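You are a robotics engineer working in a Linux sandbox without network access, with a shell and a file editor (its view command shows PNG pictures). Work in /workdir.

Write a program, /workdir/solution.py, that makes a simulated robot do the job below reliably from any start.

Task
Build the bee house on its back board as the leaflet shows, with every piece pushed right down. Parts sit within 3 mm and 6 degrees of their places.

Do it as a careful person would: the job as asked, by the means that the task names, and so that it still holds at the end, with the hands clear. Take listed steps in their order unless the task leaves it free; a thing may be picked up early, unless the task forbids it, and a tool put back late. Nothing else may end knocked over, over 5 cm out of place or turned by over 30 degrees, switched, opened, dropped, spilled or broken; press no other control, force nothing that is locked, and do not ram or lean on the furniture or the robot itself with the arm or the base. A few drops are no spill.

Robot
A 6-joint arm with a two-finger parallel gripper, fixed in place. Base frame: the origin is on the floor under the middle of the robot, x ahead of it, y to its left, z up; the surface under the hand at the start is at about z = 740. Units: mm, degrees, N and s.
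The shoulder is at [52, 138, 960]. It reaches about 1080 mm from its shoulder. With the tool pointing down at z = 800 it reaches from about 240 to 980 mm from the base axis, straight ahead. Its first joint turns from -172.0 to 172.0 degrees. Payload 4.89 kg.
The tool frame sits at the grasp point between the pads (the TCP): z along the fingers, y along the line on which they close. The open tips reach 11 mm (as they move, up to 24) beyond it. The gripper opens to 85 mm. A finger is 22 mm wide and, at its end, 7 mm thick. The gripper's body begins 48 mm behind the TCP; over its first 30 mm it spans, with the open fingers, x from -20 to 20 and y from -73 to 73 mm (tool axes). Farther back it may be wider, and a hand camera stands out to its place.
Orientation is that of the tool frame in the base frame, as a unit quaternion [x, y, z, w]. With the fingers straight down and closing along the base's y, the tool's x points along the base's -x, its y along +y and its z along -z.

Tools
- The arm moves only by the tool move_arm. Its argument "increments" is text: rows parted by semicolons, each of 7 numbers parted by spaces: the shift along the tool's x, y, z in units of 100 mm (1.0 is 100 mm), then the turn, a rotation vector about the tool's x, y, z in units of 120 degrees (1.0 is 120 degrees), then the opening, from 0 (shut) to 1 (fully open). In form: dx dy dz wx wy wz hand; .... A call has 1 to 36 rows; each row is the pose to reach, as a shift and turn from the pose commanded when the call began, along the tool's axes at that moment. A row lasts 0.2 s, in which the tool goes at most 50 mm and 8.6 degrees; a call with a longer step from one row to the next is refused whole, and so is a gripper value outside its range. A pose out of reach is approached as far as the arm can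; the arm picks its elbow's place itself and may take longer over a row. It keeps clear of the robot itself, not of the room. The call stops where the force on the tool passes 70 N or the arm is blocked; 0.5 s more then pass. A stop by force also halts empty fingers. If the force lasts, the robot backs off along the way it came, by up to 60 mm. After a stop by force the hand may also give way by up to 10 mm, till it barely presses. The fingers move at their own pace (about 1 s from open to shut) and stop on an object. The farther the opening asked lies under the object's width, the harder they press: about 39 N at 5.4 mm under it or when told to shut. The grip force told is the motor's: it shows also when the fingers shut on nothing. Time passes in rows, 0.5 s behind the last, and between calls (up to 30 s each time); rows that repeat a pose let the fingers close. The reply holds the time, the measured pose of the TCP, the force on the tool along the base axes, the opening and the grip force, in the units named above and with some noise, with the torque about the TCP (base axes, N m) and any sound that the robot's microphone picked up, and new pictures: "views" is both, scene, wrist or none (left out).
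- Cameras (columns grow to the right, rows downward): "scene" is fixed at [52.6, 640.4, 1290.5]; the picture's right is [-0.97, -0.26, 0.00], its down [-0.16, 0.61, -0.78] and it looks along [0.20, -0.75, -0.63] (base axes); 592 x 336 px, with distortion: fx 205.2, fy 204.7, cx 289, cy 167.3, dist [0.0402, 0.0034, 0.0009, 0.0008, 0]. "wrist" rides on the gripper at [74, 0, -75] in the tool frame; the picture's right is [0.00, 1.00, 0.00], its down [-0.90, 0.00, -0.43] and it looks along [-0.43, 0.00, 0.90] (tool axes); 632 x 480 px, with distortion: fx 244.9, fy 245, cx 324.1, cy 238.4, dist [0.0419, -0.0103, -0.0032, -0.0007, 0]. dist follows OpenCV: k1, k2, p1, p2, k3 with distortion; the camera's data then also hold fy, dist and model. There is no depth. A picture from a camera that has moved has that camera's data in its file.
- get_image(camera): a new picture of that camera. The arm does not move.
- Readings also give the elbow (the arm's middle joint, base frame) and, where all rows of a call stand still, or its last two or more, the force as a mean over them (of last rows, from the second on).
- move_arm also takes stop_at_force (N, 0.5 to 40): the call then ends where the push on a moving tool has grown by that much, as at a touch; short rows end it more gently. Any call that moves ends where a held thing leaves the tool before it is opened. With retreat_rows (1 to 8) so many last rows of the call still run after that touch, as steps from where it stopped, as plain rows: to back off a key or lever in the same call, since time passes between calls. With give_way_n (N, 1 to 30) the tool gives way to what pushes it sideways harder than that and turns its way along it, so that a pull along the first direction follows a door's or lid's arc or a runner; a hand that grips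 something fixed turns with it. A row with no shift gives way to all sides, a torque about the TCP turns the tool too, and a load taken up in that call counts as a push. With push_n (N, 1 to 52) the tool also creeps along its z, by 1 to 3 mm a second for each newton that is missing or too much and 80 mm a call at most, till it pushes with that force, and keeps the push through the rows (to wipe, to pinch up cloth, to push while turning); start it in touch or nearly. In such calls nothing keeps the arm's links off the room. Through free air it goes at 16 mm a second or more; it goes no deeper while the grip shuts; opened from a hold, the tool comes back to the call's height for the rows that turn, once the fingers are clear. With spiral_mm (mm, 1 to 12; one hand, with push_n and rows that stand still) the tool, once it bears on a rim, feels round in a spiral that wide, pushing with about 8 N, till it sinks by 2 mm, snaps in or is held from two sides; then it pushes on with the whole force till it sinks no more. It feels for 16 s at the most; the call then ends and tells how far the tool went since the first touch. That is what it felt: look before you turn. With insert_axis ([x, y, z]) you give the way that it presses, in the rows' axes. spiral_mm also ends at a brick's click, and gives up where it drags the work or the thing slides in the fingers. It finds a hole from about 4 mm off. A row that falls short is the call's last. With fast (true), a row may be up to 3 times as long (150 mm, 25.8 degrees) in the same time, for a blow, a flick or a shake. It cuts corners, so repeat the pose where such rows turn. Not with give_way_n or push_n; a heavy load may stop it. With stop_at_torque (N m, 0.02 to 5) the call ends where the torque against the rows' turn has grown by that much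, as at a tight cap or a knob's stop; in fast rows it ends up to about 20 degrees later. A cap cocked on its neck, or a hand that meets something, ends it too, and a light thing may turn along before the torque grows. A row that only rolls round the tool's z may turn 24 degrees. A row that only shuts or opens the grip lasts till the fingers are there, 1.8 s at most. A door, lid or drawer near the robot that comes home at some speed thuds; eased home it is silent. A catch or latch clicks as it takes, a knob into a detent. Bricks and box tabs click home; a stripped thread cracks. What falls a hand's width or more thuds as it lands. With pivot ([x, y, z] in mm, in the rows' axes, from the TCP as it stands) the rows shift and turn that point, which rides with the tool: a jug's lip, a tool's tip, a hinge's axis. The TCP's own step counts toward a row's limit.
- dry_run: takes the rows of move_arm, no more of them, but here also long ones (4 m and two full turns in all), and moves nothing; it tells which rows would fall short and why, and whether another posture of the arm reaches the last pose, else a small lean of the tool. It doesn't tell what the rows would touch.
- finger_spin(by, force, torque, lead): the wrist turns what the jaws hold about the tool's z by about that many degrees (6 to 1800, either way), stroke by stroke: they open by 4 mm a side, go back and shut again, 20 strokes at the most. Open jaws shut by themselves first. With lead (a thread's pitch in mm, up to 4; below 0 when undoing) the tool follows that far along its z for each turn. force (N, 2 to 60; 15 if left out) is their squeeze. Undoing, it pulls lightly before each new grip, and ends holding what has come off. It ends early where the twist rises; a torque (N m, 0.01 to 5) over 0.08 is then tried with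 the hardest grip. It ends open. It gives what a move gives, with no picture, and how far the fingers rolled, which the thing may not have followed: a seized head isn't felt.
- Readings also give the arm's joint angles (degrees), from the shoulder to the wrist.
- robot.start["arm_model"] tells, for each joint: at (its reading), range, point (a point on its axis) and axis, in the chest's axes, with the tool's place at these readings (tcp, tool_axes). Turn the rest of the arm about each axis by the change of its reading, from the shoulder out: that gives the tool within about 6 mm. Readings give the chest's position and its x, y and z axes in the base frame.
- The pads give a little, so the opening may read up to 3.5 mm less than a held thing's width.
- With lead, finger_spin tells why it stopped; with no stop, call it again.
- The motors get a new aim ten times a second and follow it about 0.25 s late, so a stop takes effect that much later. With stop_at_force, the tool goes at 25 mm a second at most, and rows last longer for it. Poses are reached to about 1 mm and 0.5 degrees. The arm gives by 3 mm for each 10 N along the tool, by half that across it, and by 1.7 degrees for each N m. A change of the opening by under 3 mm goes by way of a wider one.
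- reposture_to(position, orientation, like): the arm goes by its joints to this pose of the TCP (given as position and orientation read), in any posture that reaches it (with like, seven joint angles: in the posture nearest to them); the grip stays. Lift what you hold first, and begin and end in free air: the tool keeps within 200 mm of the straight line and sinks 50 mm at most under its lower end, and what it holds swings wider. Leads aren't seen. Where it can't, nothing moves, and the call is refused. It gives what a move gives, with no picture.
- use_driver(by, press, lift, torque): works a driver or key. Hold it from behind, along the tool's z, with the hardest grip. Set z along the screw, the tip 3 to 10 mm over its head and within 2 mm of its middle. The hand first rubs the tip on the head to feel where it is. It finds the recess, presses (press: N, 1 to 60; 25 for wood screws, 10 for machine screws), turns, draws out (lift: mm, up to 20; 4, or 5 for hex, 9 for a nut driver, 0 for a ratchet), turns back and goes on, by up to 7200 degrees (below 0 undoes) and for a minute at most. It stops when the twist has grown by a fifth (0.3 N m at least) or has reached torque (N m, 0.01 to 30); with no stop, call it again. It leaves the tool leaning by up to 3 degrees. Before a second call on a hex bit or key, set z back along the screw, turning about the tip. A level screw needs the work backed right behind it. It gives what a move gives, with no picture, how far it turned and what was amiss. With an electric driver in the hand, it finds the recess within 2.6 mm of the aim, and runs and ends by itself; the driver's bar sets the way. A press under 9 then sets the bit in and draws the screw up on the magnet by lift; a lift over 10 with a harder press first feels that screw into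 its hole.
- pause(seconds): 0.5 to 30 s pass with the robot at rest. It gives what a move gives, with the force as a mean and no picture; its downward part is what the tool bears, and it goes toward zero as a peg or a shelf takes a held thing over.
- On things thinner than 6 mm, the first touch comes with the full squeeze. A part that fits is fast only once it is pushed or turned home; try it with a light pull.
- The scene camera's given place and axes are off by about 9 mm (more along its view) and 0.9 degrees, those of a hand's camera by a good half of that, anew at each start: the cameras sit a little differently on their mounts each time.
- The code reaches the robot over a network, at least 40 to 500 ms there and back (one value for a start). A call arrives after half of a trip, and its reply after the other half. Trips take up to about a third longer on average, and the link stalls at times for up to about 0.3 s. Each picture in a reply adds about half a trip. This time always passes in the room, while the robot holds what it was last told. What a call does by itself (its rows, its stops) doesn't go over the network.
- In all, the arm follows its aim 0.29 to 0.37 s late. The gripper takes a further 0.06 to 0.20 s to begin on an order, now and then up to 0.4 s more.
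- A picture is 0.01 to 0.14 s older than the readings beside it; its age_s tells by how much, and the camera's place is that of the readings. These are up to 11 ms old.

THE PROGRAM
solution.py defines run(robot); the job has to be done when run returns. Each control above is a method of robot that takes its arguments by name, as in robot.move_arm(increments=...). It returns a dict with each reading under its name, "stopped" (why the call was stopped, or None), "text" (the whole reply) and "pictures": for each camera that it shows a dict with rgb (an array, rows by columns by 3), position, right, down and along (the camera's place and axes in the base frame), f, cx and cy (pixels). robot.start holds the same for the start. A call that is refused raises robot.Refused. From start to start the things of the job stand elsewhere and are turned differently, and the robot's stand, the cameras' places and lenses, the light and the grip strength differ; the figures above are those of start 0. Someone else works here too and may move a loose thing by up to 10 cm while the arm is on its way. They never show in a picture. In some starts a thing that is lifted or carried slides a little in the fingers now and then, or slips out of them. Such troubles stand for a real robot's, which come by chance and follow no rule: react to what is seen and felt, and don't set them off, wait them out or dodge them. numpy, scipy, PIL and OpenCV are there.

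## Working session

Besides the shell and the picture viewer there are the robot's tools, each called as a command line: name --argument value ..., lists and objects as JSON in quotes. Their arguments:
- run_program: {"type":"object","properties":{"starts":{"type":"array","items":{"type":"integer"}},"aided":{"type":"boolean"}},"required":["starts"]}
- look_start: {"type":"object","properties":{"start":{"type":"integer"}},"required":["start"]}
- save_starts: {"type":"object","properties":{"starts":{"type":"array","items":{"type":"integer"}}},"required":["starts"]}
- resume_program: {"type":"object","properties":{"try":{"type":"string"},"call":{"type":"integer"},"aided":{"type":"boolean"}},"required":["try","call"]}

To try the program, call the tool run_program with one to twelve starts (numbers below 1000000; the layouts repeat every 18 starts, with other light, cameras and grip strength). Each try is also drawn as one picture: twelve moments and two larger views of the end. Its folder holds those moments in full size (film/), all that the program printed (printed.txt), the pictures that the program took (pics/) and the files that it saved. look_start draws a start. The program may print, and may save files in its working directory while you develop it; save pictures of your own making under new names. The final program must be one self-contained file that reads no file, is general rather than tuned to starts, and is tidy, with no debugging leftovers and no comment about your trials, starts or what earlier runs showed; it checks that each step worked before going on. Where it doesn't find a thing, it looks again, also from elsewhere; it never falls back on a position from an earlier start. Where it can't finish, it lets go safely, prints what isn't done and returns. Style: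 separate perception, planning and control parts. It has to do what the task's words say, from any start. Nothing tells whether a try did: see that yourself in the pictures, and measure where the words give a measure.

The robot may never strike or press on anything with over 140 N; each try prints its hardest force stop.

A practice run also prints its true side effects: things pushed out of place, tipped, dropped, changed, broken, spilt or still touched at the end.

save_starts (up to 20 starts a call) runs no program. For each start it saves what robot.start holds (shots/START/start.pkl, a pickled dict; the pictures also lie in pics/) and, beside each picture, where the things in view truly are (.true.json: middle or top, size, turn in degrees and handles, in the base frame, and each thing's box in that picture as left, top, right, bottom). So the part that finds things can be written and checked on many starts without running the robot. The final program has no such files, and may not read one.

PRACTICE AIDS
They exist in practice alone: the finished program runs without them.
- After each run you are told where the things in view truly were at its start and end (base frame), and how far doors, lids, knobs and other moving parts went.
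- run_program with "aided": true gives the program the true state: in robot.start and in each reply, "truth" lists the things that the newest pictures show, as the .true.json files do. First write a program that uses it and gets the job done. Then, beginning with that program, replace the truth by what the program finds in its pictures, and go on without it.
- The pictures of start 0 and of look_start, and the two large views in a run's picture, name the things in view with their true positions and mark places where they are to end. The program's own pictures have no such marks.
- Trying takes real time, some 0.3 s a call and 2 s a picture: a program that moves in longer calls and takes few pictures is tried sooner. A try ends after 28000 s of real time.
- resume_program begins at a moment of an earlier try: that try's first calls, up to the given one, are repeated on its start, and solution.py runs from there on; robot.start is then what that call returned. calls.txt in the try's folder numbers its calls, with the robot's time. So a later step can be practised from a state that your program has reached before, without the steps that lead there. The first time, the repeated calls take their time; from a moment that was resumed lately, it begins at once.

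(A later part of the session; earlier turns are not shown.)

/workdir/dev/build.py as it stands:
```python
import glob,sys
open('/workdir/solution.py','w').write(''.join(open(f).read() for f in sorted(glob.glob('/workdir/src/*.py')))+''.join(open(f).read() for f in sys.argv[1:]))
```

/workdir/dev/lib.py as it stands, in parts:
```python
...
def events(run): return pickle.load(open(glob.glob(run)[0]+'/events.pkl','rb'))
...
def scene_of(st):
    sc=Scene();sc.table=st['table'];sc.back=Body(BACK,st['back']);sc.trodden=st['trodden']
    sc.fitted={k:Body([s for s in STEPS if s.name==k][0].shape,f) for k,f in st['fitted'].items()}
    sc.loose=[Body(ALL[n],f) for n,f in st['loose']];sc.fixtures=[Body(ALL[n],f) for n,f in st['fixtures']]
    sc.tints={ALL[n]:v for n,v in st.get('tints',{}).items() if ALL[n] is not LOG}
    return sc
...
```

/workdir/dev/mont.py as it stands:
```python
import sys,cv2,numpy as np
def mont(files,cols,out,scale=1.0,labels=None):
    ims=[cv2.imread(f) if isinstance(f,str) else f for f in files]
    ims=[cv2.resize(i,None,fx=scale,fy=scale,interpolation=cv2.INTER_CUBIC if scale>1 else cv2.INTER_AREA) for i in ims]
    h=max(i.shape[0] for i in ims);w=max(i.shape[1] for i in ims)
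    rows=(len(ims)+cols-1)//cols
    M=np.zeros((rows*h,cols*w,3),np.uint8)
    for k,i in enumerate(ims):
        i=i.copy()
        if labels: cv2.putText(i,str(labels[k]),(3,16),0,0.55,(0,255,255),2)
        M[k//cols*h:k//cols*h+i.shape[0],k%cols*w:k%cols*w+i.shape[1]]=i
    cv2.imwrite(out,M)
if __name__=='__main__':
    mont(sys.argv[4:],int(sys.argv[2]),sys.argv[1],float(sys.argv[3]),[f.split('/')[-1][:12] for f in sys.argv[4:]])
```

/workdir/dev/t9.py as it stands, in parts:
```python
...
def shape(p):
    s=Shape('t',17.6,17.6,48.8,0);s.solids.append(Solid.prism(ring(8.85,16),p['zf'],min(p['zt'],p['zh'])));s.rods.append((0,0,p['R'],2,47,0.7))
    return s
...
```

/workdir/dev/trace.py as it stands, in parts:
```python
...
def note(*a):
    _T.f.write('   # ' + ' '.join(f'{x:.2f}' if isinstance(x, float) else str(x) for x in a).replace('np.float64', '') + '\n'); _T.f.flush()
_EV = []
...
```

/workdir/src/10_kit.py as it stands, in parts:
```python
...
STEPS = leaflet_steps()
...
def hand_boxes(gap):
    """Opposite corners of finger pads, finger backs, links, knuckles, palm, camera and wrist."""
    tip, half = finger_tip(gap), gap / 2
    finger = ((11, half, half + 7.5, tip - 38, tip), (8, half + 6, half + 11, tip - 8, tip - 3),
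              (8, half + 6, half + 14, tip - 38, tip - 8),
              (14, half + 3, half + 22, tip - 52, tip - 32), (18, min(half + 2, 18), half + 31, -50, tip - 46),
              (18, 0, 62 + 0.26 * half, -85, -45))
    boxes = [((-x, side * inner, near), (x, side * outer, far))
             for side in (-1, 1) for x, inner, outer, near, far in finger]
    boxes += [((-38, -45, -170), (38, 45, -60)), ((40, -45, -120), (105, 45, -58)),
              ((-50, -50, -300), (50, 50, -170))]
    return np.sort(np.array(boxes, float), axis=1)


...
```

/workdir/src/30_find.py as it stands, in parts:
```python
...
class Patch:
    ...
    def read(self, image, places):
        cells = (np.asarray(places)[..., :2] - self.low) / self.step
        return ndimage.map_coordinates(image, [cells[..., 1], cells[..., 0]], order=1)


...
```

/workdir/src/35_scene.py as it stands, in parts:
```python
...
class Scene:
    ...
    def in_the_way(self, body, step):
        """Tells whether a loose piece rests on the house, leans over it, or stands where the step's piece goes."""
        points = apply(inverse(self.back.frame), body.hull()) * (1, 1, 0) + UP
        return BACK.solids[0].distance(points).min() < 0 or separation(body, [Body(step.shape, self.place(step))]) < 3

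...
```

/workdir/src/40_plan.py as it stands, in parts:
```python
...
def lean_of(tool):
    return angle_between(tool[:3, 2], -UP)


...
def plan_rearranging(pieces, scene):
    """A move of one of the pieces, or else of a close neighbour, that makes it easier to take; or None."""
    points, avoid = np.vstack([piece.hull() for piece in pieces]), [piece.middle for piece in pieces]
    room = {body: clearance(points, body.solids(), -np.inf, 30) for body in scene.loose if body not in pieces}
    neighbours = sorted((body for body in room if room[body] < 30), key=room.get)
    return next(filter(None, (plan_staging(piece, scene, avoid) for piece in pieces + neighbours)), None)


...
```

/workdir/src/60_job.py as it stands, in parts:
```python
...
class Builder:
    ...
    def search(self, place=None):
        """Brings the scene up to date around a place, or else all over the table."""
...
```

View /workdir/dev/a.png

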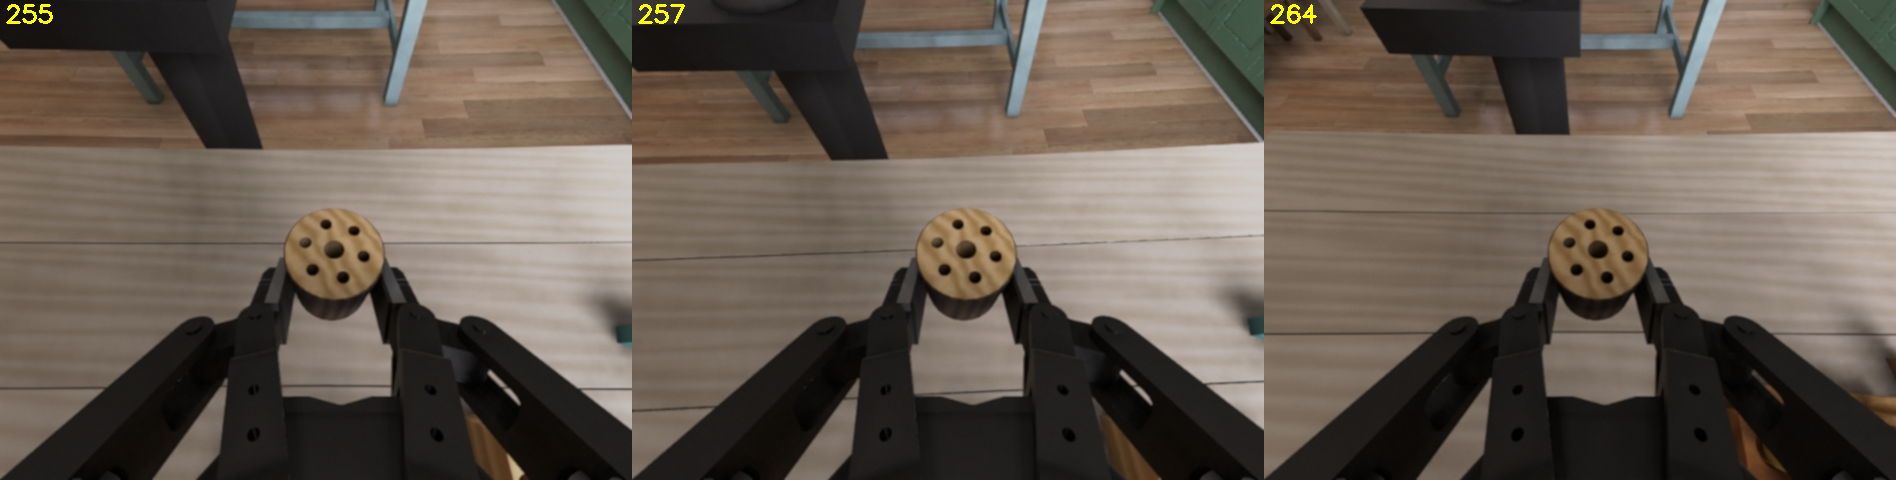

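```bash
cd /workdir; python3 - <<'E'
def sub(f,a,b):
    s=open(f).read(); assert s.count(a)==1,(f,a,s.count(a)); open(f,'w').write(s.replace(a,b))
sub('src/10_kit.py','((-50, -50, -300), (50, 50, -170))]','((-55, -55, -300), (55, 55, -100))]')
E
cat src/20_vision.py src/30_find.py
```

```text
# ======================================================================================
# Perception: pictures and edge fitting
# ======================================================================================

class Mount:
    """What has to be added to the wrist camera's given pose to get its true one."""

    def __init__(self):
        self.correction = np.eye(4)


class View:
    """One wrist picture with the poses of camera and tool."""

    def __init__(self, reply, tool, mount):
        picture = reply["pictures"]["wrist"]
        self.rgb = np.asarray(picture["rgb"])[:, :, :3]
        self.smooth = cv2.GaussianBlur(self.rgb.astype(np.float32), (0, 0), 0.6)
        axes = Rotation.from_matrix(np.c_[picture["right"], picture["down"], picture["along"]]).as_matrix()
        self.given = pose(axes, picture["position"])
        self.focus = np.array([picture["f"], picture.get("fy", picture["f"])])
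        self.centre = np.array([picture["cx"], picture["cy"]])
        self.distortion = np.asarray(picture.get("dist", np.zeros(5)), float)
        self.tool, self.gap, self.mount = tool, reply["finger_gap"], mount
        self.hand = [solid.moved(tool) for solid in hand_solids(self.gap)]

    @property
    def camera(self):
        return self.given @ self.mount.correction

    @property
    def eye(self):
        return self.camera[:3, 3]

    def pixels(self, local):
        """Pixels of points given in the camera's frame; far outside for what it cannot see."""
        depth = np.maximum(local[..., 2], 1e-3)
        x, y = local[..., 0] / depth, local[..., 1] / depth
        square = x * x + y * y
        k1, k2, p1, p2, k3 = self.distortion
        gain = 1 + square * (k1 + square * (k2 + square * k3))
        bent = np.stack([x * gain + 2 * p1 * x * y + p2 * (square + 2 * x * x),
                         y * gain + 2 * p2 * x * y + p1 * (square + 2 * y * y)], axis=-1)
        return np.where((square < 2.8)[..., None], bent * self.focus + self.centre, -1e4)

    def project(self, points):
        return self.pixels(apply(inverse(self.camera), points))

    def inside(self, pixels, border=6):
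        rows, columns = self.rgb.shape[:2]
        return ((pixels >= border) & (pixels < (columns - border, rows - border))).all(axis=-1)

    def sees(self, points, solids=(), hand_margin=1.5):
        """Tells which points are in the picture and not behind the hand or one of the solids."""
        seen = self.inside(self.project(points))
        if not seen.any():
            return seen
        eye, middle = self.eye, points.mean(axis=0)
        spread = np.linalg.norm(points - middle, axis=1).max()
        for group, margin in ((self.hand, hand_margin), (solids, -0.5)):
            for solid in group:
                along = np.clip(np.dot(solid.centre - middle, eye - middle) / np.sum((eye - middle) ** 2), 0, 1)
                if np.linalg.norm(middle + along * (eye - middle) - solid.centre) < solid.radius + spread + 3:
                    seen &= ~solid.hides(points, eye, margin)
        return seen

    def sample(self, image, pixels, method=cv2.INTER_LINEAR):
        pixels = np.asarray(pixels, np.float32)
        grid = pixels.reshape(-1, pixels.shape[-2], 2)
        values = cv2.remap(image, grid[..., 0], grid[..., 1], method, borderMode=cv2.BORDER_REPLICATE)
        return values.reshape(pixels.shape[:-1] + image.shape[2:])

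    def edge_strength(self, pixels, normals, blur):
        """How clearly (0 to 1) the picture shows an edge at these pixels, across these normals."""
        right, down = (self.sample(slope, pixels) for slope in slopes_of(self, blur))
        across = np.linalg.norm(right * normals[..., :1] + down * normals[..., 1:], axis=-1)
        along = np.linalg.norm(right * normals[..., 1:] - down * normals[..., :1], axis=-1)
        across = np.maximum(across - along, 0)
        return across / (across + 0.08)

    def find_edges(self, pixels, normals, kinds, reach):
        """Offsets along the normals to the nearest clear edge, and that edge's contrast."""
        steps = np.arange(-reach - 1.5, reach + 1.51, 0.5)
        line = pixels[:, None] + steps[None, :, None] * normals[:, None]
        aside = np.c_[-normals[:, 1], normals[:, 0]][:, None]
        profile = sum(self.sample(self.smooth, line + k * aside, cv2.INTER_CUBIC) for k in (-0.8, 0, 0.8)) / 3
        rough = kinds == ROUGH
        if rough.any():
            wide = sum(self.sample(self.smooth, line[rough] + k * aside[rough]) for k in range(-3, 4)) / 7
            blue = np.minimum.accumulate(wide[:, ::-1, 2:], axis=1)[:, ::-1]
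            profile[rough] = np.maximum(blue, 0.45 * blue[:, -1:])
        change = profile[:, 2:] - profile[:, :-2]
        slope = np.linalg.norm(change, axis=2)
        before, here, after = slope[:, :-2], slope[:, 1:-1], slope[:, 2:]
        contrast = here / (profile[:, 2:-2].mean(axis=2) + 25)
        is_peak = (here >= after) & (here > before) & ((kinds[:, None] == PLAIN) | (change[:, 1:-1].sum(axis=2) > 0))
        steps = steps[2:-2]
        merit = is_peak * contrast / (contrast + 0.12) * np.exp(-0.5 * (steps / (0.7 * reach)) ** 2)
        best = (np.arange(len(pixels)), merit.argmax(axis=1))
        bend = np.minimum(before[best] - 2 * here[best] + after[best], -1e-6)
        offsets = steps[best[1]] + np.clip(0.25 * (before[best] - after[best]) / bend, -0.5, 0.5)
        return offsets, np.where(merit[best] > 0, contrast[best], 0)


@functools.lru_cache(maxsize=8)
def slopes_of(view, blur):
    image = cv2.GaussianBlur(np.log(view.smooth + 25), (0, 0), blur)
    return [cv2.Sobel(image, cv2.CV_32F, *way, scale=blur / 8) for way in ((1, 0), (0, 1))]


def image_normals(view, points, tangents):
    """Pixels of edge points and the edges' normals there; those of a hole point out of it."""
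    pixels = view.project(points)
    ahead = unit(view.project(points + 0.1 * tangents) - pixels)
    return pixels, np.stack([-ahead[..., 1], ahead[..., 0]], axis=-1)


def visible_edges(view, body, solids):
    """The edge points of a body that a view should show, in the base frame."""
    points, tangents, weights, kinds = body.shape.edges(apply(inverse(body.frame), view.eye))
    tangents = np.where(((kinds == HOLE) & (points[:, 2] == 0))[:, None], -tangents, tangents)
    points, tangents = apply(body.frame, points), tangents @ body.frame[:3, :3].T
    sight = unit(points - view.eye)
    keep = view.sees(points, solids) & (np.abs((sight * tangents).sum(axis=1)) < 0.96)
    keep &= (kinds != HOLE) | (np.abs(sight @ body.frame[:3, 2]) > 0.3)
    return points[keep], tangents[keep], weights[keep], kinds[keep]


class Edges:
    """Where a view shows a body's edges, against where its pose says that they are."""

    LEAST_CONTRAST = 0.035

    def __init__(self, view, body, solids, reach, pivot=0.0):
        points, tangents, self.weights, kinds = visible_edges(view, body, solids)
        self.count = len(points)
        if not self.count:
            return
        pixels, normals = image_normals(view, points, tangents)
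        self.offsets, contrast = view.find_edges(pixels, normals, kinds, reach)
        self.trust = self.weights * (contrast > self.LEAST_CONTRAST) * contrast / (contrast + 0.08)
        camera = view.camera
        local = apply(inverse(camera), points)
        slack = 0.9 + (kinds == ROUGH) * 0.8 * view.focus[0] / local[:, 2]
        self.found = (contrast > self.LEAST_CONTRAST) & (np.abs(self.offsets) < slack)
        scaled = normals * view.focus
        pull = np.c_[scaled, -(scaled * local[:, :2]).sum(axis=1) / local[:, 2]] / local[:, 2:]
        push = pull @ camera[:3, :3].T
        # Pixels of offset for each mm and degree by which the body (about the pivot) or the camera moves.
        self.by_body = np.c_[push, np.radians(np.cross(points - pivot, push))]
        self.by_camera = -np.c_[pull, np.radians(np.cross(local, pull))]


def move_by(frame, pivot, change):
    """The pose after a shift (change[:3]) and a turn (change[3:]) about the pivot."""
    return shifted(about(pivot, turn(change[3:], 1)) @ frame, change[:3])


ON_TABLE = np.diag([30.0, 30, 0, 0, 0, 30])
ANY_POSE = 10 * np.eye(6)


def fit(views, bodies, others=(), freedom=ON_TABLE, reaches=(5, 3, 2, 2), calibrate=False):
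    """Moves the bodies, all as one, till their edges match the views, and rates the match.

    The columns of freedom are the motions that they may make, each as large as is likely.
    With calibrate, the camera's mount and the height of the table are fitted as well.
    Returns the share of their edges that the views show.
    """
    fixed = solids_of(other for other in others if other not in bodies)
    size = freedom.shape[1]
    shared_freedom = np.array([8.0, 8, 8, 1, 1, 1, 8]) * calibrate
    moved = np.zeros(size + 7)
    for reach in reaches:
        solids, pivot, rows = fixed + solids_of(bodies), bodies[0].middle, []
        for body in bodies:
            seen = [edges for edges in (Edges(view, body, solids, reach, pivot) for view in views) if edges.count]
            rows += [np.c_[edges.offsets, edges.trust, edges.by_body @ freedom,
                           np.c_[edges.by_camera, edges.by_body[:, 2]] * shared_freedom] for edges in seen]
            body.evidence = sum(edges.weights.sum() for edges in seen)
            body.quality = sum(edges.weights @ edges.found for edges in seen) / max(body.evidence, 12)
        if not rows:
            break
        rows = np.vstack(rows)
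        offsets, trust, slopes = rows[:, 0], rows[:, 1], rows[:, 2:]
        step = np.zeros(len(moved))
        for scale in (reach / 2, reach / 3, reach / 4, reach / 5):
            weighted = slopes.T * 2 * trust / (1 + ((offsets - slopes @ step) / scale) ** 2)
            step = np.linalg.solve(np.eye(len(moved)) + weighted @ slopes, weighted @ offsets - moved)
        moved += step
        common = step[size:] * shared_freedom
        for body in bodies:
            body.frame = move_by(body.frame, pivot, freedom @ step[:size] + (0, 0, common[6], 0, 0, 0))
        if calibrate:
            mount = views[0].mount
            mount.correction = mount.correction @ pose(turn(common[3:6], 1), common[:3])
    return sum(body.quality * body.evidence for body in bodies) / max(sum(body.evidence for body in bodies), 12)


# A pose, and how well it matches some views.
Guess = collections.namedtuple("Guess", "score frame")


def best_first(guesses):
    return sorted(guesses, key=lambda guess: -guess.score)


def best_pose(views, shape, frames, others=(), shifts=np.zeros((1, 3)), blur=1.5):
    """Of these poses of a shape, each with each of the shifts, the one at which the views show most edges."""
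    solids, guesses, middle = solids_of(others), [], shifts.mean(axis=0)
    for frame in frames:
        body, sums, count = Body(shape, shifted(frame, middle)), np.zeros(len(shifts)), 0
        for view in views:
            points, tangents, weights, _ = visible_edges(view, body, solids + body.solids()[:4])
            if len(points):
                _, normals = image_normals(view, points, tangents)
                sums += view.edge_strength(view.project(points + shifts[:, None] - middle), normals, blur) @ weights
                count += weights.sum()
        guesses.append(Guess(sums.max() / max(count, 12), shifted(frame, shifts[sums.argmax()])))
    return best_first(guesses)[0]


def calibrate_on_fingers(views):
    """A first estimate of the camera's place, from where the open fingers are in its pictures."""
    view = views[0]
    still = np.median([each.smooth.mean(axis=2) for each in views], axis=0).astype(np.float32)
    pads = Shape("finger pads", 0, 0, 0, 0)
    inner, outer = view.gap / 2, view.gap / 2 + 7.3
    for side in (-1, 1):
        corners = [(11, outer, -4), (11, outer, 7.3), (11, inner, 7.3), (7, inner, 10.5),
                   (-7, inner, 10.5), (-11, inner, 6), (-11, inner, -26)]
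        for index in (0, 1, 3, 5):
            start, end = (np.array(corner) * (1, side, 1) for corner in corners[index:index + 2][::side])
            pads.add_line(start, end, 1.0, spacing=1.2 if index == 1 else 3)
    to_camera = inverse(view.given) @ view.tool
    points, tangents = apply(to_camera, pads.points), pads.tangents @ to_camera[:3, :3].T
    best = np.zeros(3)
    for span, step, blur in ((np.array([16, 16, 32]), 2.0, 2.0), (np.full(3, 3), 0.5, 1.0)):
        shifts = best + lattice(*(np.arange(-each, each + 0.01, step) for each in span))
        pixels = view.pixels(points - shifts[:, None])
        ahead = unit(view.pixels(points + 0.1 * tangents - shifts[:, None]) - pixels)
        across = blur * np.stack([-ahead[..., 1], ahead[..., 0]], axis=-1)
        image = np.log(cv2.GaussianBlur(still, (0, 0), blur) + 25)
        rise = view.sample(image, pixels + across) - view.sample(image, pixels - across)
        best = shifts[rise.mean(axis=1).argmax()]
    view.mount.correction = pose(None, best)


# ======================================================================================
# Perception: finding things
# ======================================================================================

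GOOD_MATCH, SURE_MATCH = 0.62, 0.8


class Patch:
    """A part of the table as a grid, onto which views are mapped at a chosen height."""

    TILE = 6

    def __init__(self, low, high, step=1.25):
        self.low, self.step = np.array(low[:2], float), step
        self.tiles = self.cells(np.ceil((np.array(high[:2]) - self.low) / (step * self.TILE)), self.TILE)
        self.grid = self.cells(np.array(self.tiles.shape[1::-1]) * self.TILE, 1)

    @classmethod
    def around(cls, middle, span, step=1.25):
        return cls(middle[:2] - span, middle[:2] + span, step)

    def coarser(self, step):
        return Patch(self.low, self.grid[-1, -1], step)

    def holds(self, point):
        return np.all((self.low < point[:2]) & (point[:2] < self.grid[-1, -1]))

    def cells(self, counts, size):
        axes = [low + self.step * (size * np.arange(count) + (size - 1) / 2) for low, count in zip(self.low, counts)]
        return np.stack(np.meshgrid(*axes), axis=-1)

    def maps(self, views, height):
        """For each view: the window that it covers, its colours there, and how well it sees each cell."""
        points = np.dstack([self.tiles, np.full(self.tiles.shape[:2], height)])
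        for view in views:
            away = np.linalg.norm(points - view.eye, axis=2)
            steep = (view.eye[2] - height) / away
            seen = steep > 0.45
            if seen.any():
                seen[seen] = view.sees(points[seen], hand_margin=4)
            seen = ndimage.binary_erosion(seen, border_value=1)
            if seen.any():
                tiles = ndimage.find_objects(seen.astype(int))[0]
                window = tuple(slice(s.start * self.TILE, s.stop * self.TILE) for s in tiles)
                worth, pixels = (cv2.resize(values.astype(np.float32), None, fx=self.TILE, fy=self.TILE)
                                 for values in ((seen * steep * (300 / away) ** 2)[tiles], view.project(points[tiles])))
< truncated lines 296-332 >
...orth = np.array([view.sees(points).mean() / np.sum((view.eye - body.middle) ** 2) for view in views])
    return [views[index] for index in np.argsort(-worth)[:count] if worth[index] > 0]


def separation(body, others):
    """Roughly the least distance from a body to the others, leaving pegs aside; negative where it cuts into one."""
    def outside_sockets(points, owner):
        sockets = np.reshape([hole for hole in owner.shape.holes if hole[2] > 9], (-1, 1, 3))
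        away = np.linalg.norm(apply(inverse(owner.frame), points)[:, :2] - sockets[..., :2], axis=2)
        return points[(away > sockets[..., 2] + 1).all(axis=0)]

    def reach(first, second):
        points = first.hull()
        if first.shape is BACK:
            points = points[BACK.points[:, 2] <= BACK_THICKNESS]
        points = np.vstack([points, outside_sockets(0.35 * points + 0.65 * first.middle, first)])
        points = outside_sockets(points, second)
        return min(solid.distance(points).min(initial=np.inf) for solid in second.solids())

    near = [other for other in others if other is not body
            and np.linalg.norm(other.middle - body.middle) < body.shape.radius + other.shape.radius + 25]
    return min((min(reach(body, other), reach(other, body)) for other in near), default=np.inf)


def overlap(body, others):
    return separation(body, others) < -4.5


def dark_spots(shape):
    """The marks by which a standing piece is found: their places, and what spot_map needs."""
    if shape is CONE:
        return np.zeros((1, 2)), (28, 15, 24, 4)
    holes = np.array(shape.holes)[:7]
    if shape in (BACK, BLOCK, RACK):
        return holes[:, :2], (shape.height, holes[0, 2], holes[0, 2] + 3.3)
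    return holes[:, :2], (49.5 if shape in (TUBE, LOG) else 55, 4.5, 7)


def standing_guesses(patch, spots, shape, table):
    """Poses at which a piece might stand, the likeliest first."""
    marks, _ = dark_spots(shape)
    lifts = (0, RACK_FLOOR) if shape is TUBE else (0,)
    yaws = np.arange(0, shape.symmetry or 1, 3.0 if shape in (BACK, RIDGE, LOG) else 1.0)
    turns = np.array([turn(UP, yaw) for yaw in yaws])
    offsets = np.einsum("nij,kj->nki", turns[:, :2, :2], marks)
    guesses = []
    for peak in patch.peaks(spots, 0.12, 9)[:120]:
        origins = peak - offsets[:, 0]
        depths = patch.read(spots, origins[:, None] + offsets)
        merit = np.sort(depths, axis=1)[:, :max(1, len(marks) // 2)].mean(axis=1)
        if len(marks) == 1:
            chosen = range(len(yaws))
        else:
            chosen = np.flatnonzero((merit == ndimage.maximum_filter1d(merit, 9)) & (merit > 0.08))
        if len(chosen):
            guesses += [(merit.max(), [pose(turns[k], (*origins[k], table + lift)) for k in chosen]) for lift in lifts]
    guesses.sort(key=lambda guess: -guess[0])
    return [frames for _, frames in guesses]


def find_standing(views, patch, table, wanted, known=(), least=GOOD_MATCH):
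    """Finds up to wanted[shape] standing pieces of each shape that are not among the known."""
    found, maps = [], {}
    for shape in sorted(wanted, key=lambda shape: -shape.length):
        key = dark_spots(shape)[1]
        if key not in maps:
            maps[key] = spot_map(patch, views, table + key[0], *key[1:])
        others = list(known) + found
        matches, misses = [], 0
        for frames in standing_guesses(patch, maps[key], shape, table):
            sure = [body for body in matches if body.quality > least + 0.13]
            if misses >= (2 if len(sure) >= wanted[shape] else 30):
                break
            frames = [frame for frame in frames if shape is BACK or not overlap(Body(shape, frame), others + sure)]
            near = views_of(views, Body(shape, frames[0]), 3) if frames else []
            if len(near) < 2:
                continue
            body = Body(shape, best_pose(near, shape, frames, others, blur=2.0).frame)
            fit(views_of(views, body), [body], others, reaches=(8, 6, 4, 3) if shape is CONE else (4, 3, 2))
            misses += body.quality < least + 0.13
            if body.quality > least:
                matches.append(body)
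        found += best_apart(matches, others, wanted[shape])
    return found


def best_apart(bodies, others, count):
    """The best matches that cut neither into each other nor into the others."""
    chosen = []
    for body in sorted(bodies, key=lambda body: (0.45 - body.quality) * np.sqrt(body.evidence)):
        if len(chosen) < count and not overlap(body, list(others) + chosen):
            chosen.append(body)
    return chosen


def tints(colours):
    """What is left of colours without their brightness."""
    return np.diff(np.log(colours + 8), axis=-1)


def tint_of(views, body, others):
    """The tint that the views show where a body is; None if it is hidden in them."""
    points, solids = 0.6 * body.hull() + 0.4 * body.middle, solids_of(others, body)
    seen = [colour for view in views
            for colour in view.sample(view.smooth, view.project(points))[view.sees(points, solids)]]
    return np.median(tints(np.array(seen)), axis=0) if seen else None


class Outlines:
    """What views show over a patch, level by level and outside the known bodies, for matching things from above."""

    WAYS = 12

    def __init__(self, patch, views, table, known=(), tint=None):
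        self.patch, self.views, self.table, self.known, self.tint = patch, views, table, known, tint
        self.rise, self.layers = 2.5 * patch.step, {}

    def make_layer(self, level):
        """For each cell of a level: how clearly it has an edge that runs in each of the ways, and then the tint."""
        def slopes(colours):
            light = cv2.GaussianBlur(np.log(colours + 25), (0, 0), 0.6)
            right, down = (cv2.Sobel(light, cv2.CV_32F, *way, scale=1 / 8) for way in ((1, 0), (0, 1)))
            return np.moveaxis(down - np.complex64(1j) * right, 2, 0)

        def likeness(colours):
            return np.exp(-np.sum((tints(colours) - self.tint) ** 2, axis=2) / 0.15 ** 2)

        patch, height = self.patch, self.table + level * self.rise
        doubled = (patch.blend(self.views, height, slopes) ** 2).sum(axis=0)
        edges = doubled / (np.abs(doubled) + 0.04 ** 2)
        edges -= 0.7 * ndimage.gaussian_filter(edges, 3)
        layer = [(edges * np.exp(-2j * np.pi * way / self.WAYS)).real for way in range(self.WAYS)]
        layer.append(0 * layer[0] if self.tint is None else patch.blend(self.views, height, likeness))
        layer = np.array([(60 * channel).astype(np.int8) for channel in layer])
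        points = np.dstack([patch.grid, np.full(patch.grid.shape[:2], height)])
        for solid in solids_of(self.known):
            near = np.abs(points - solid.centre).max(axis=2) < solid.radius
            near[near] = solid.distance(points[near]) < 1.5
            layer[:, near] = 0
        return layer

    @staticmethod
    def template(bodies):
        """Points on the edges that bodies show from above, then some inside; and the ways that those edges run."""
        eye, parts = np.array([3.0, 2.0, 5000.0]), []
        for body in bodies:
            points, tangents, weights, _ = body.shape.edges(apply(inverse(body.frame), eye))
            parts.append(np.c_[apply(body.frame, points), tangents @ body.frame[:3, :3].T, weights])
        edges = np.vstack(parts)
        edges = edges[(np.abs(edges[:, 5]) < 0.8) & (edges[:, 2] > edges[:, 2].min() + 3)]
        for solid in solids_of(bodies):
            edges = edges[~solid.hides(edges[:, :3], eye, -0.5)]
        shares, count = np.cumsum(edges[:, 6]), 50 if len(bodies) == 1 and bodies[0].shape in PIECES else 200
        edges = edges[np.searchsorted(shares, np.linspace(0, shares[-1], count, endpoint=False))]
        points = np.vstack([edges[:, :3], edges[::2, :3] * (0.6, 0.6, 1)])
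        return points, np.degrees(np.arctan2(edges[:, 4], edges[:, 3]))

    def guesses(self, bodies, count, highest=0):
        """Motions that may bring bodies, modelled on the origin, to where the views show them.

        They turn about the vertical and lift by up to highest. The best comes first.
        """
        step, (rows, columns) = self.patch.step, self.patch.grid.shape[:2]
        points, ways = self.template(bodies)
        own, lifts = np.round(points[:, 2] / self.rise).astype(int), np.arange(1 + round(highest / self.rise))
        levels = np.unique(own[:, None] + lifts)
        self.layers.update({level: self.make_layer(level) for level in levels if level not in self.layers})
        places = (points[:, 0] + 1j * points[:, 1]) / step
        margin, size = int(np.abs(places).max() + 2) * columns, len(lifts) * rows * columns
        stack = np.stack([self.layers[level] for level in levels], axis=1).reshape(self.WAYS + 1, -1)
        stack = np.pad(stack, ((0, 0), (margin, margin)))
        best, best_yaw = np.zeros(size, np.int16), np.zeros(size, np.float32)
        for yaw in np.arange(0, 360, min(100 / np.abs(places).max(), 8)):
            cells = np.round(places * np.exp(1j * np.radians(yaw)))
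            starts = margin + (np.searchsorted(levels, own) * rows + cells.imag) * columns + cells.real
            channels = np.round((ways + yaw) * self.WAYS / 180).astype(int) % self.WAYS
            score = np.zeros(size, np.int16)
            for start, channel in itertools.zip_longest(starts.astype(int), channels, fillvalue=self.WAYS):
                score += stack[channel, start:start + size]
            best_yaw[score > best] = yaw
            np.maximum(best, score, out=best)
        volume = best.reshape(len(lifts), rows, columns)
        peaks = np.flatnonzero((volume == ndimage.maximum_filter(volume, (3, 5, 5))) & (volume > 0))
        peaks = peaks[np.argsort(-best[peaks])[:count]]
        return [Guess(best[peak], flat_pose(*self.patch.grid[v, u], self.table + lift * self.rise, best_yaw[peak]))
                for peak, lift, v, u in zip(peaks, *np.unravel_index(peaks, volume.shape))]


def fit_piece(views, piece, others, freedom, reaches=(6, 4, 3, 2, 2)):
    """Fits a piece to the views; a log may have rolled by any angle."""
    if piece.shape is LOG:
        bare = Body(BARE_LOG, piece.frame)
        fit(views, [bare], others, freedom, reaches)
        frames = [bare.frame @ pose(turn(UP, spin)) for spin in range(0, LOG.symmetry, 5)]
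        piece.frame, reaches = best_pose(views, LOG, frames, others).frame, (3, 2)
    fit(views, [piece], others, freedom, reaches)


def is_supported(body, table, known, play):
    """Tells whether a body might rest on the table or on the known things, and does not cut into them."""
    height, supports = body.hull()[:, 2].min() - table, [other for other in known if other.shape is not LEAFLET]
    return separation(body, known) > -play and (abs(height) < play or height > 0 and separation(body, supports) < 20)


def slender_guesses(outlines, shape, leaning):
    """Likely poses of a piece whose outline tells how it lies."""
    guesses = [Guess(score, motion @ rest) for rest in (leaning_poses(shape) if leaning else resting_poses(shape)[1:])
               for score, motion in outlines.guesses([Body(shape, rest)], 20, leaning * HOUSE_HEIGHT)]
    bodies = (Body(shape, guess.frame) for guess in best_first(guesses))
    bodies = (body for body in bodies if is_supported(body, outlines.table, outlines.known, 6.5)
              and not (leaning and separation(body, outlines.known) > 25))
    return [body.frame for body in itertools.islice(bodies, 120 if leaning else 20)]


def chunky_guesses(outlines, shape, leaning):
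    """Likely poses of a log or the cone: its outline tells where it is, and the single views how it lies."""
    def turned(body, rests, step, count):
        middles = [Body(shape, rest).middle[2] if leaning else body.middle[2] - outlines.table for rest in rests]
        frames = [flat_pose(*body.middle - middle * UP, yaw) @ rest for rest, middle in zip(rests, middles)
                  for yaw in range(0, 360 if abs(rest[2, 2]) < 0.99 else 1, step)]
        return best_pose(views_of(outlines.views, body, count), BARE_LOG if shape is LOG else shape, frames,
                         outlines.known, lattice(*[range(-8, 9, 4)] * 2, (-10, -5, 0, 5) if leaning else (0,)), 2.5)

    rests, bodies = resting_poses(shape), []
    guesses = [Guess(score, motion @ rest) for rest in rests
               for score, motion in outlines.guesses([Body(shape, rest)], 1500, leaning * HOUSE_HEIGHT)]
    for body in (Body(shape, guess.frame) for guess in best_first(guesses)):
        if (len(bodies) < 100 and all(np.linalg.norm(body.middle - other.middle) > 14 for other in bodies)
                and is_supported(body, outlines.table, outlines.known, 14)):
            bodies.append(body)
    guesses = best_first(turned(body, rests, 30, 3) for body in bodies)[:14]
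    guesses = [turned(Body(shape, guess.frame), leaning_poses(shape) if leaning else rests, 20, 4) for guess in guesses]
    return [about(Body(shape, guess.frame).middle, turn(UP, yaw)) @ guess.frame
            for guess in guesses for yaw in (0, 90 if shape is LOG else 180)]


def find_fallen(views, patch, table, shape, tint, known, leaning):
    """Matches for a piece that rests on the table, or else for one that leans or rests on other things."""
    outlines = Outlines(patch.coarser(max(2.0, leaning * shape.length / 40)), views, table, known, tint)
    matches = []
    for frame in (chunky_guesses if shape in (LOG, CONE) else slender_guesses)(outlines, shape, leaning):
        body = Body(shape, frame)
        near = views_of(views, body, 6)
        fit_piece(near, body, known, ANY_POSE if leaning or shape is CONE and frame[2, 2] < 0.9 else ON_TABLE)
        seen = tint_of(near, body, known)
        if len(near) > 1 and seen is not None and body.evidence > 50 and is_supported(body, table, known, 4.5):
            off_colour = 0 if tint is None else max(np.linalg.norm(seen - tint) - 0.08, 0)
            body.quality -= 5 / body.evidence + 0.8 * off_colour
            matches.append(body)
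    return [body for body in matches if body.quality > GOOD_MATCH]


def find_leaflet(views, back, table):
    """The leaflet, which leans somewhere behind the back board, or None."""
    lean = pose(turn((0, 1, 0), LEAFLET_LEAN) @ turn(UP, -90))
    guess = Guess(0, flat_pose(*(back.middle[:2] + (250, -100)), table) @ lean)
    near = views_of(views, Body(LEAFLET, guess.frame), 6)
    for spans, steps, blur in (((180, 300, 4), (4, 8, 2), 3.0), ((6, 12, 2), (1.5, 2, 0.5), 1.5)):
        xs, ys, yaws = (np.arange(-span, span + 0.01, step) for span, step in zip(spans, steps))
        frames = [about(guess.frame[:3, 3], turn(UP, yaw)) @ guess.frame for yaw in yaws]
        guess = best_pose(near, LEAFLET, frames, (), lattice(xs, ys, (0,)), blur)
    return Body(LEAFLET, guess.frame) if guess.score > 0.1 else None
```

```bash
cd /workdir; python3 - <<'E'
import cv2,numpy as np,glob,sys
sys.path.insert(0,'dev')
from mont import mont
ims=[]
for r in (70,71,73,74,76):
    f=sorted(glob.glob(f'runs/014_start{r}/film/*.png'))[-1]
    im=cv2.imread(f);print(im.shape)
    cv2.putText(im,str(r),(5,22),0,0.8,(0,255,255),2);ims.append(im)
mont(ims,3,'dev/a.png')
E
```

```text
(400, 640, 3)
(400, 640, 3)
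(400, 640, 3)
(400, 640, 3)
(400, 640, 3)
```

View /workdir/dev/a.png

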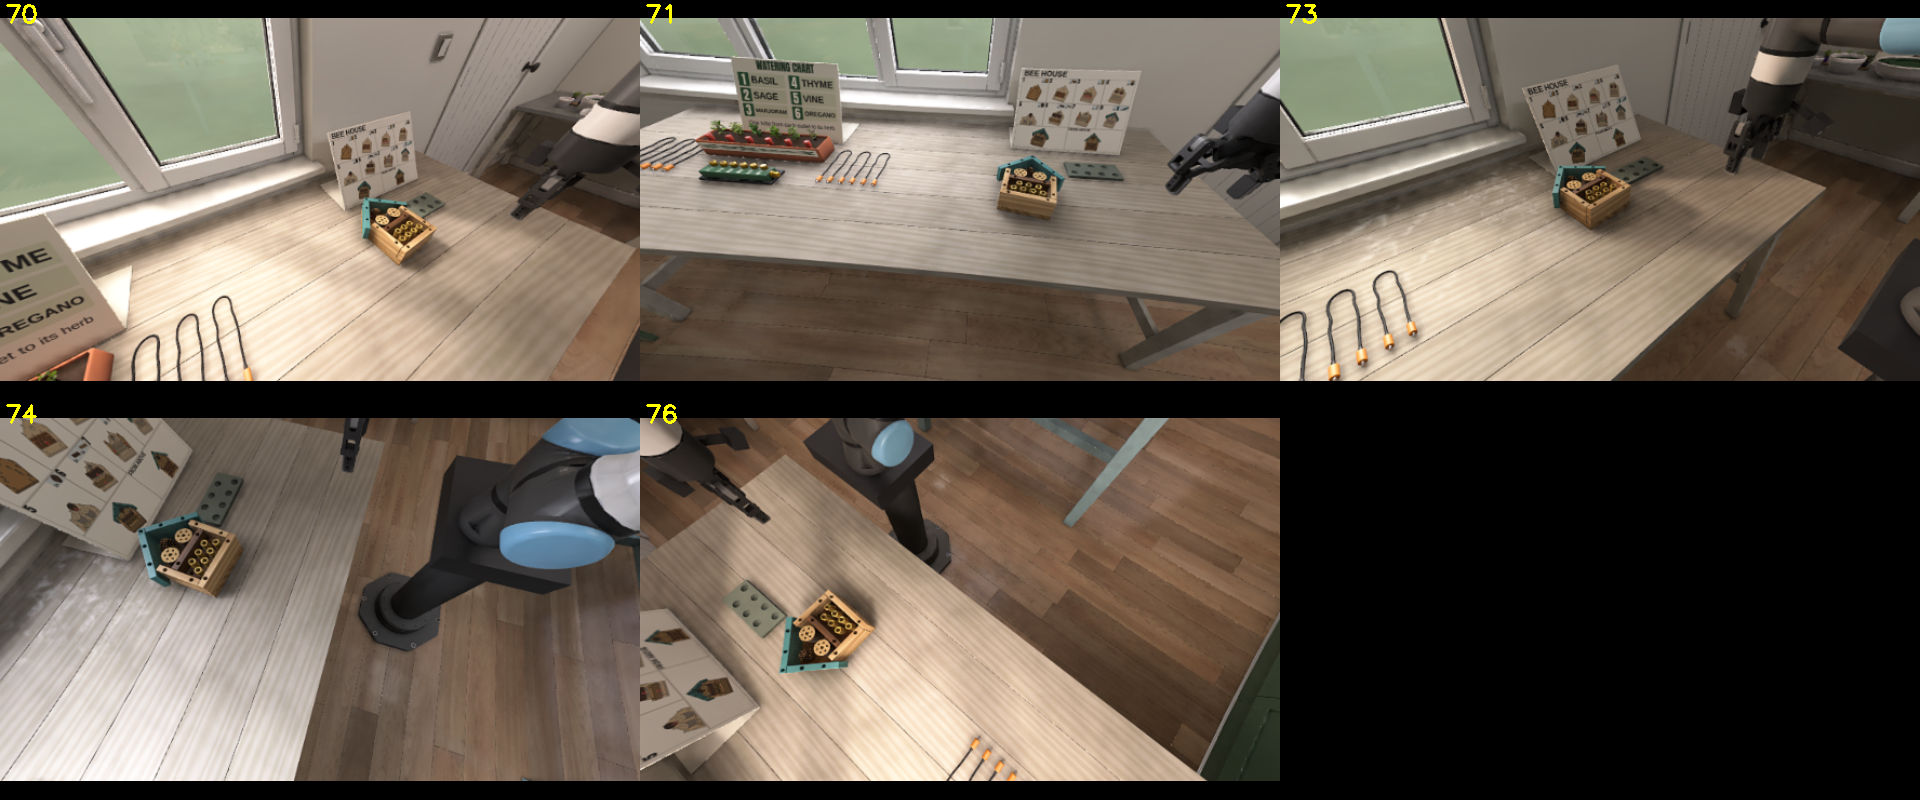

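```bash
cd /workdir; cat > dev/t44.py <<'E'
# replans every recorded advance that staged a piece, with the current planner
exec(open('dev/lib.py').read())
import re
for run in sorted(glob.glob('runs/01[34]_*')):
    try: E=events(run)
    except Exception: continue
    T=open(run+'/trace.txt').read().split('\n')
    # calls after which a staging plan was made
    n=0;st=[]
    for i,l in enumerate(T):
        if l[:1].isdigit(): n=int(l.split()[0])
        if '# plan' in l:
            m=re.search(r'lean ([\d.]+) .* ([\d.]+)$',l)
            if float(m.group(1))>5: st.append((n,l.split('plan ')[1].split(' [')[0],float(m.group(1)),float(m.group(2))))
    seen=set()
    for n,name,lean,cost in st:
        e=[e for e in E if e['kind']=='advance' and e['n']==n]
        if not e or (name,round(lean)) in seen: continue
        seen.add((name,round(lean)))
        sc=scene_of(e[-1]['scene']);step=[s for s in STEPS if s.name==e[-1]['step']][0]
        way=[b for b in sc.loose if sc.in_the_way(b,step)]
        pieces=way or [b for b in sc.loose if b.shape is step.shape]
        t=time.time();p=plan_rearranging(pieces,sc)
        print(run[5:],n,name,lean,cost,'->',p and (p.piece.shape.name,round(lean_of(p.piece.frame@p.grasp.take)),round(p.cost,2)),round(time.time()-t,1),flush=True)
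E
timeout 570 python3 dev/t44.py 2>&1 | sed 's/np.float64//g' | cut -c1-110
```

```text
013_start62 290 drilled log 40.0 2.64 -> ('drilled log', 40, (2.64)) 1.3
013_start63 53 bamboo tube 39.46 8.31 -> ('bamboo tube', 39, (8.31)) 6.3
013_start63 177 pine cone 26.0 2.59 -> ('pine cone', 26, (2.59)) 0.2
013_start63 235 pine cone 57.0 3.01 -> ('pine cone', 57, (3.01)) 0.2
013_start63 285 side board 20.0 1.07 -> ('side board', 20, (1.07)) 0.4
013_start64 255 drilled log 45.0 2.79 -> ('drilled log', 40, (2.35)) 1.3
013_start64 294 drilled log 40.0 2.35 -> ('drilled log', 40, (2.35)) 1.3
013_start65 98 bamboo tube 20.0 2.02 -> ('bamboo tube', 20, (2.02)) 3.2
013_start66 167 pine cone 5.01 2.54 -> ('pine cone', 5, (2.54)) 0.2
013_start66 174 pine cone 6.6 7.16 -> ('pine cone', 9, (3.56)) 0.9
013_start66 181 pine cone 44.42 0.92 -> ('pine cone', 44, (0.92)) 0.3
013_start67 44 nesting block 33.27 1.78 -> ('nesting block', 33, (1.18)) 0.6
013_start68 62 bamboo tube 44.7 2.84 -> ('bamboo tube', 45, (2.84)) 1.4
014_start70 127 bamboo tube 40.0 3.46 -> ('bamboo tube', 40, (3.46)) 1.3
014_start70 238 drilled log 45.0 2.87 -> ('drilled log', 45, (2.87)) 1.4
014_start70 256 drilled log 40.0 2.81 -> ('drilled log', 40, (2.81)) 1.3
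014_start71 201 pine cone 53.24 3.16 -> ('pine cone', 53, (3.16)) 0.2
014_start71 257 side board 20.0 1.09 -> ('side board', 20, (1.09)) 0.3
014_start71 281 ridge post 30.0 1.82 -> ('ridge post', 30, (1.82)) 0.2
014_start71 309 roof board 36.0 0.63 -> ('roof board', 36, (0.63)) 3.6
014_start72 258 ridge post 30.0 1.93 -> ('ridge post', 30, (1.93)) 0.2
014_start72 272 ridge post 40.0 8.3 -> ('ridge post', 40, (8.3)) 0.6
014_start72 313 roof board 20.0 1.43 -> ('roof board', 20, (1.43)) 0.4
014_start72 347 roof board 40.04 2.49 -> ('roof board', 40, (2.49)) 0.6
014_start73 145 bamboo tube 10.0 0.52 -> ('bamboo tube', 10, (0.52)) 0.9
014_start73 163 bamboo tube 40.0 3.45 -> ('bamboo tube', 40, (3.45)) 1.4
014_start73 244 drilled log 17.94 2.98 -> ('drilled log', 18, (2.98)) 1.3
014_start73 316 ridge post 10.0 0.88 -> ('ridge post', 10, (0.88)) 0.2
014_start74 155 bamboo tube 20.0 1.13 -> ('bamboo tube', 20, (1.13)) 0.8
014_start74 231 drilled log 40.0 2.35 -> ('drilled log', 40, (2.35)) 1.2
014_start74 249 drilled log 36.91 2.33 -> ('drilled log', 37, (2.53)) 1.3
014_start74 337 side board 20.0 1.08 -> ('side board', 20, (1.08)) 0.3
014_start74 358 side board 40.0 2.96 -> ('side board', 40, (3.01)) 0.6
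014_start74 384 ridge post 20.0 5.37 -> ('ridge post', 20, (5.37)) 0.9
014_start75 134 drilled log 40.0 2.41 -> ('drilled log', 40, (2.41)) 1.3
014_start76 40 nesting block 12.96 1.23 -> ('nesting block', 13, (0.62)) 0.4
014_start76 54 nesting block 32.9 1.52 -> ('nesting block', 33, (0.91)) 0.4
014_start76 68 nesting block 34.65 1.52 -> ('nesting block', 35, (0.91)) 0.4
014_start76 165 drilled log 44.92 3.41 -> ('drilled log', 45, (3.41)) 2.0
014_start76 251 ridge post 30.0 1.96 -> ('ridge post', 30, (1.96)) 0.3
014_start77 148 drilled log 51.62 2.91 -> ('drilled log', 52, (2.91)) 1.6
```

```bash
cd /workdir; python3 dev/build.py dev/trace.py dev/drop.py; pgrep -fa python | head
```

```text
(no output)
```

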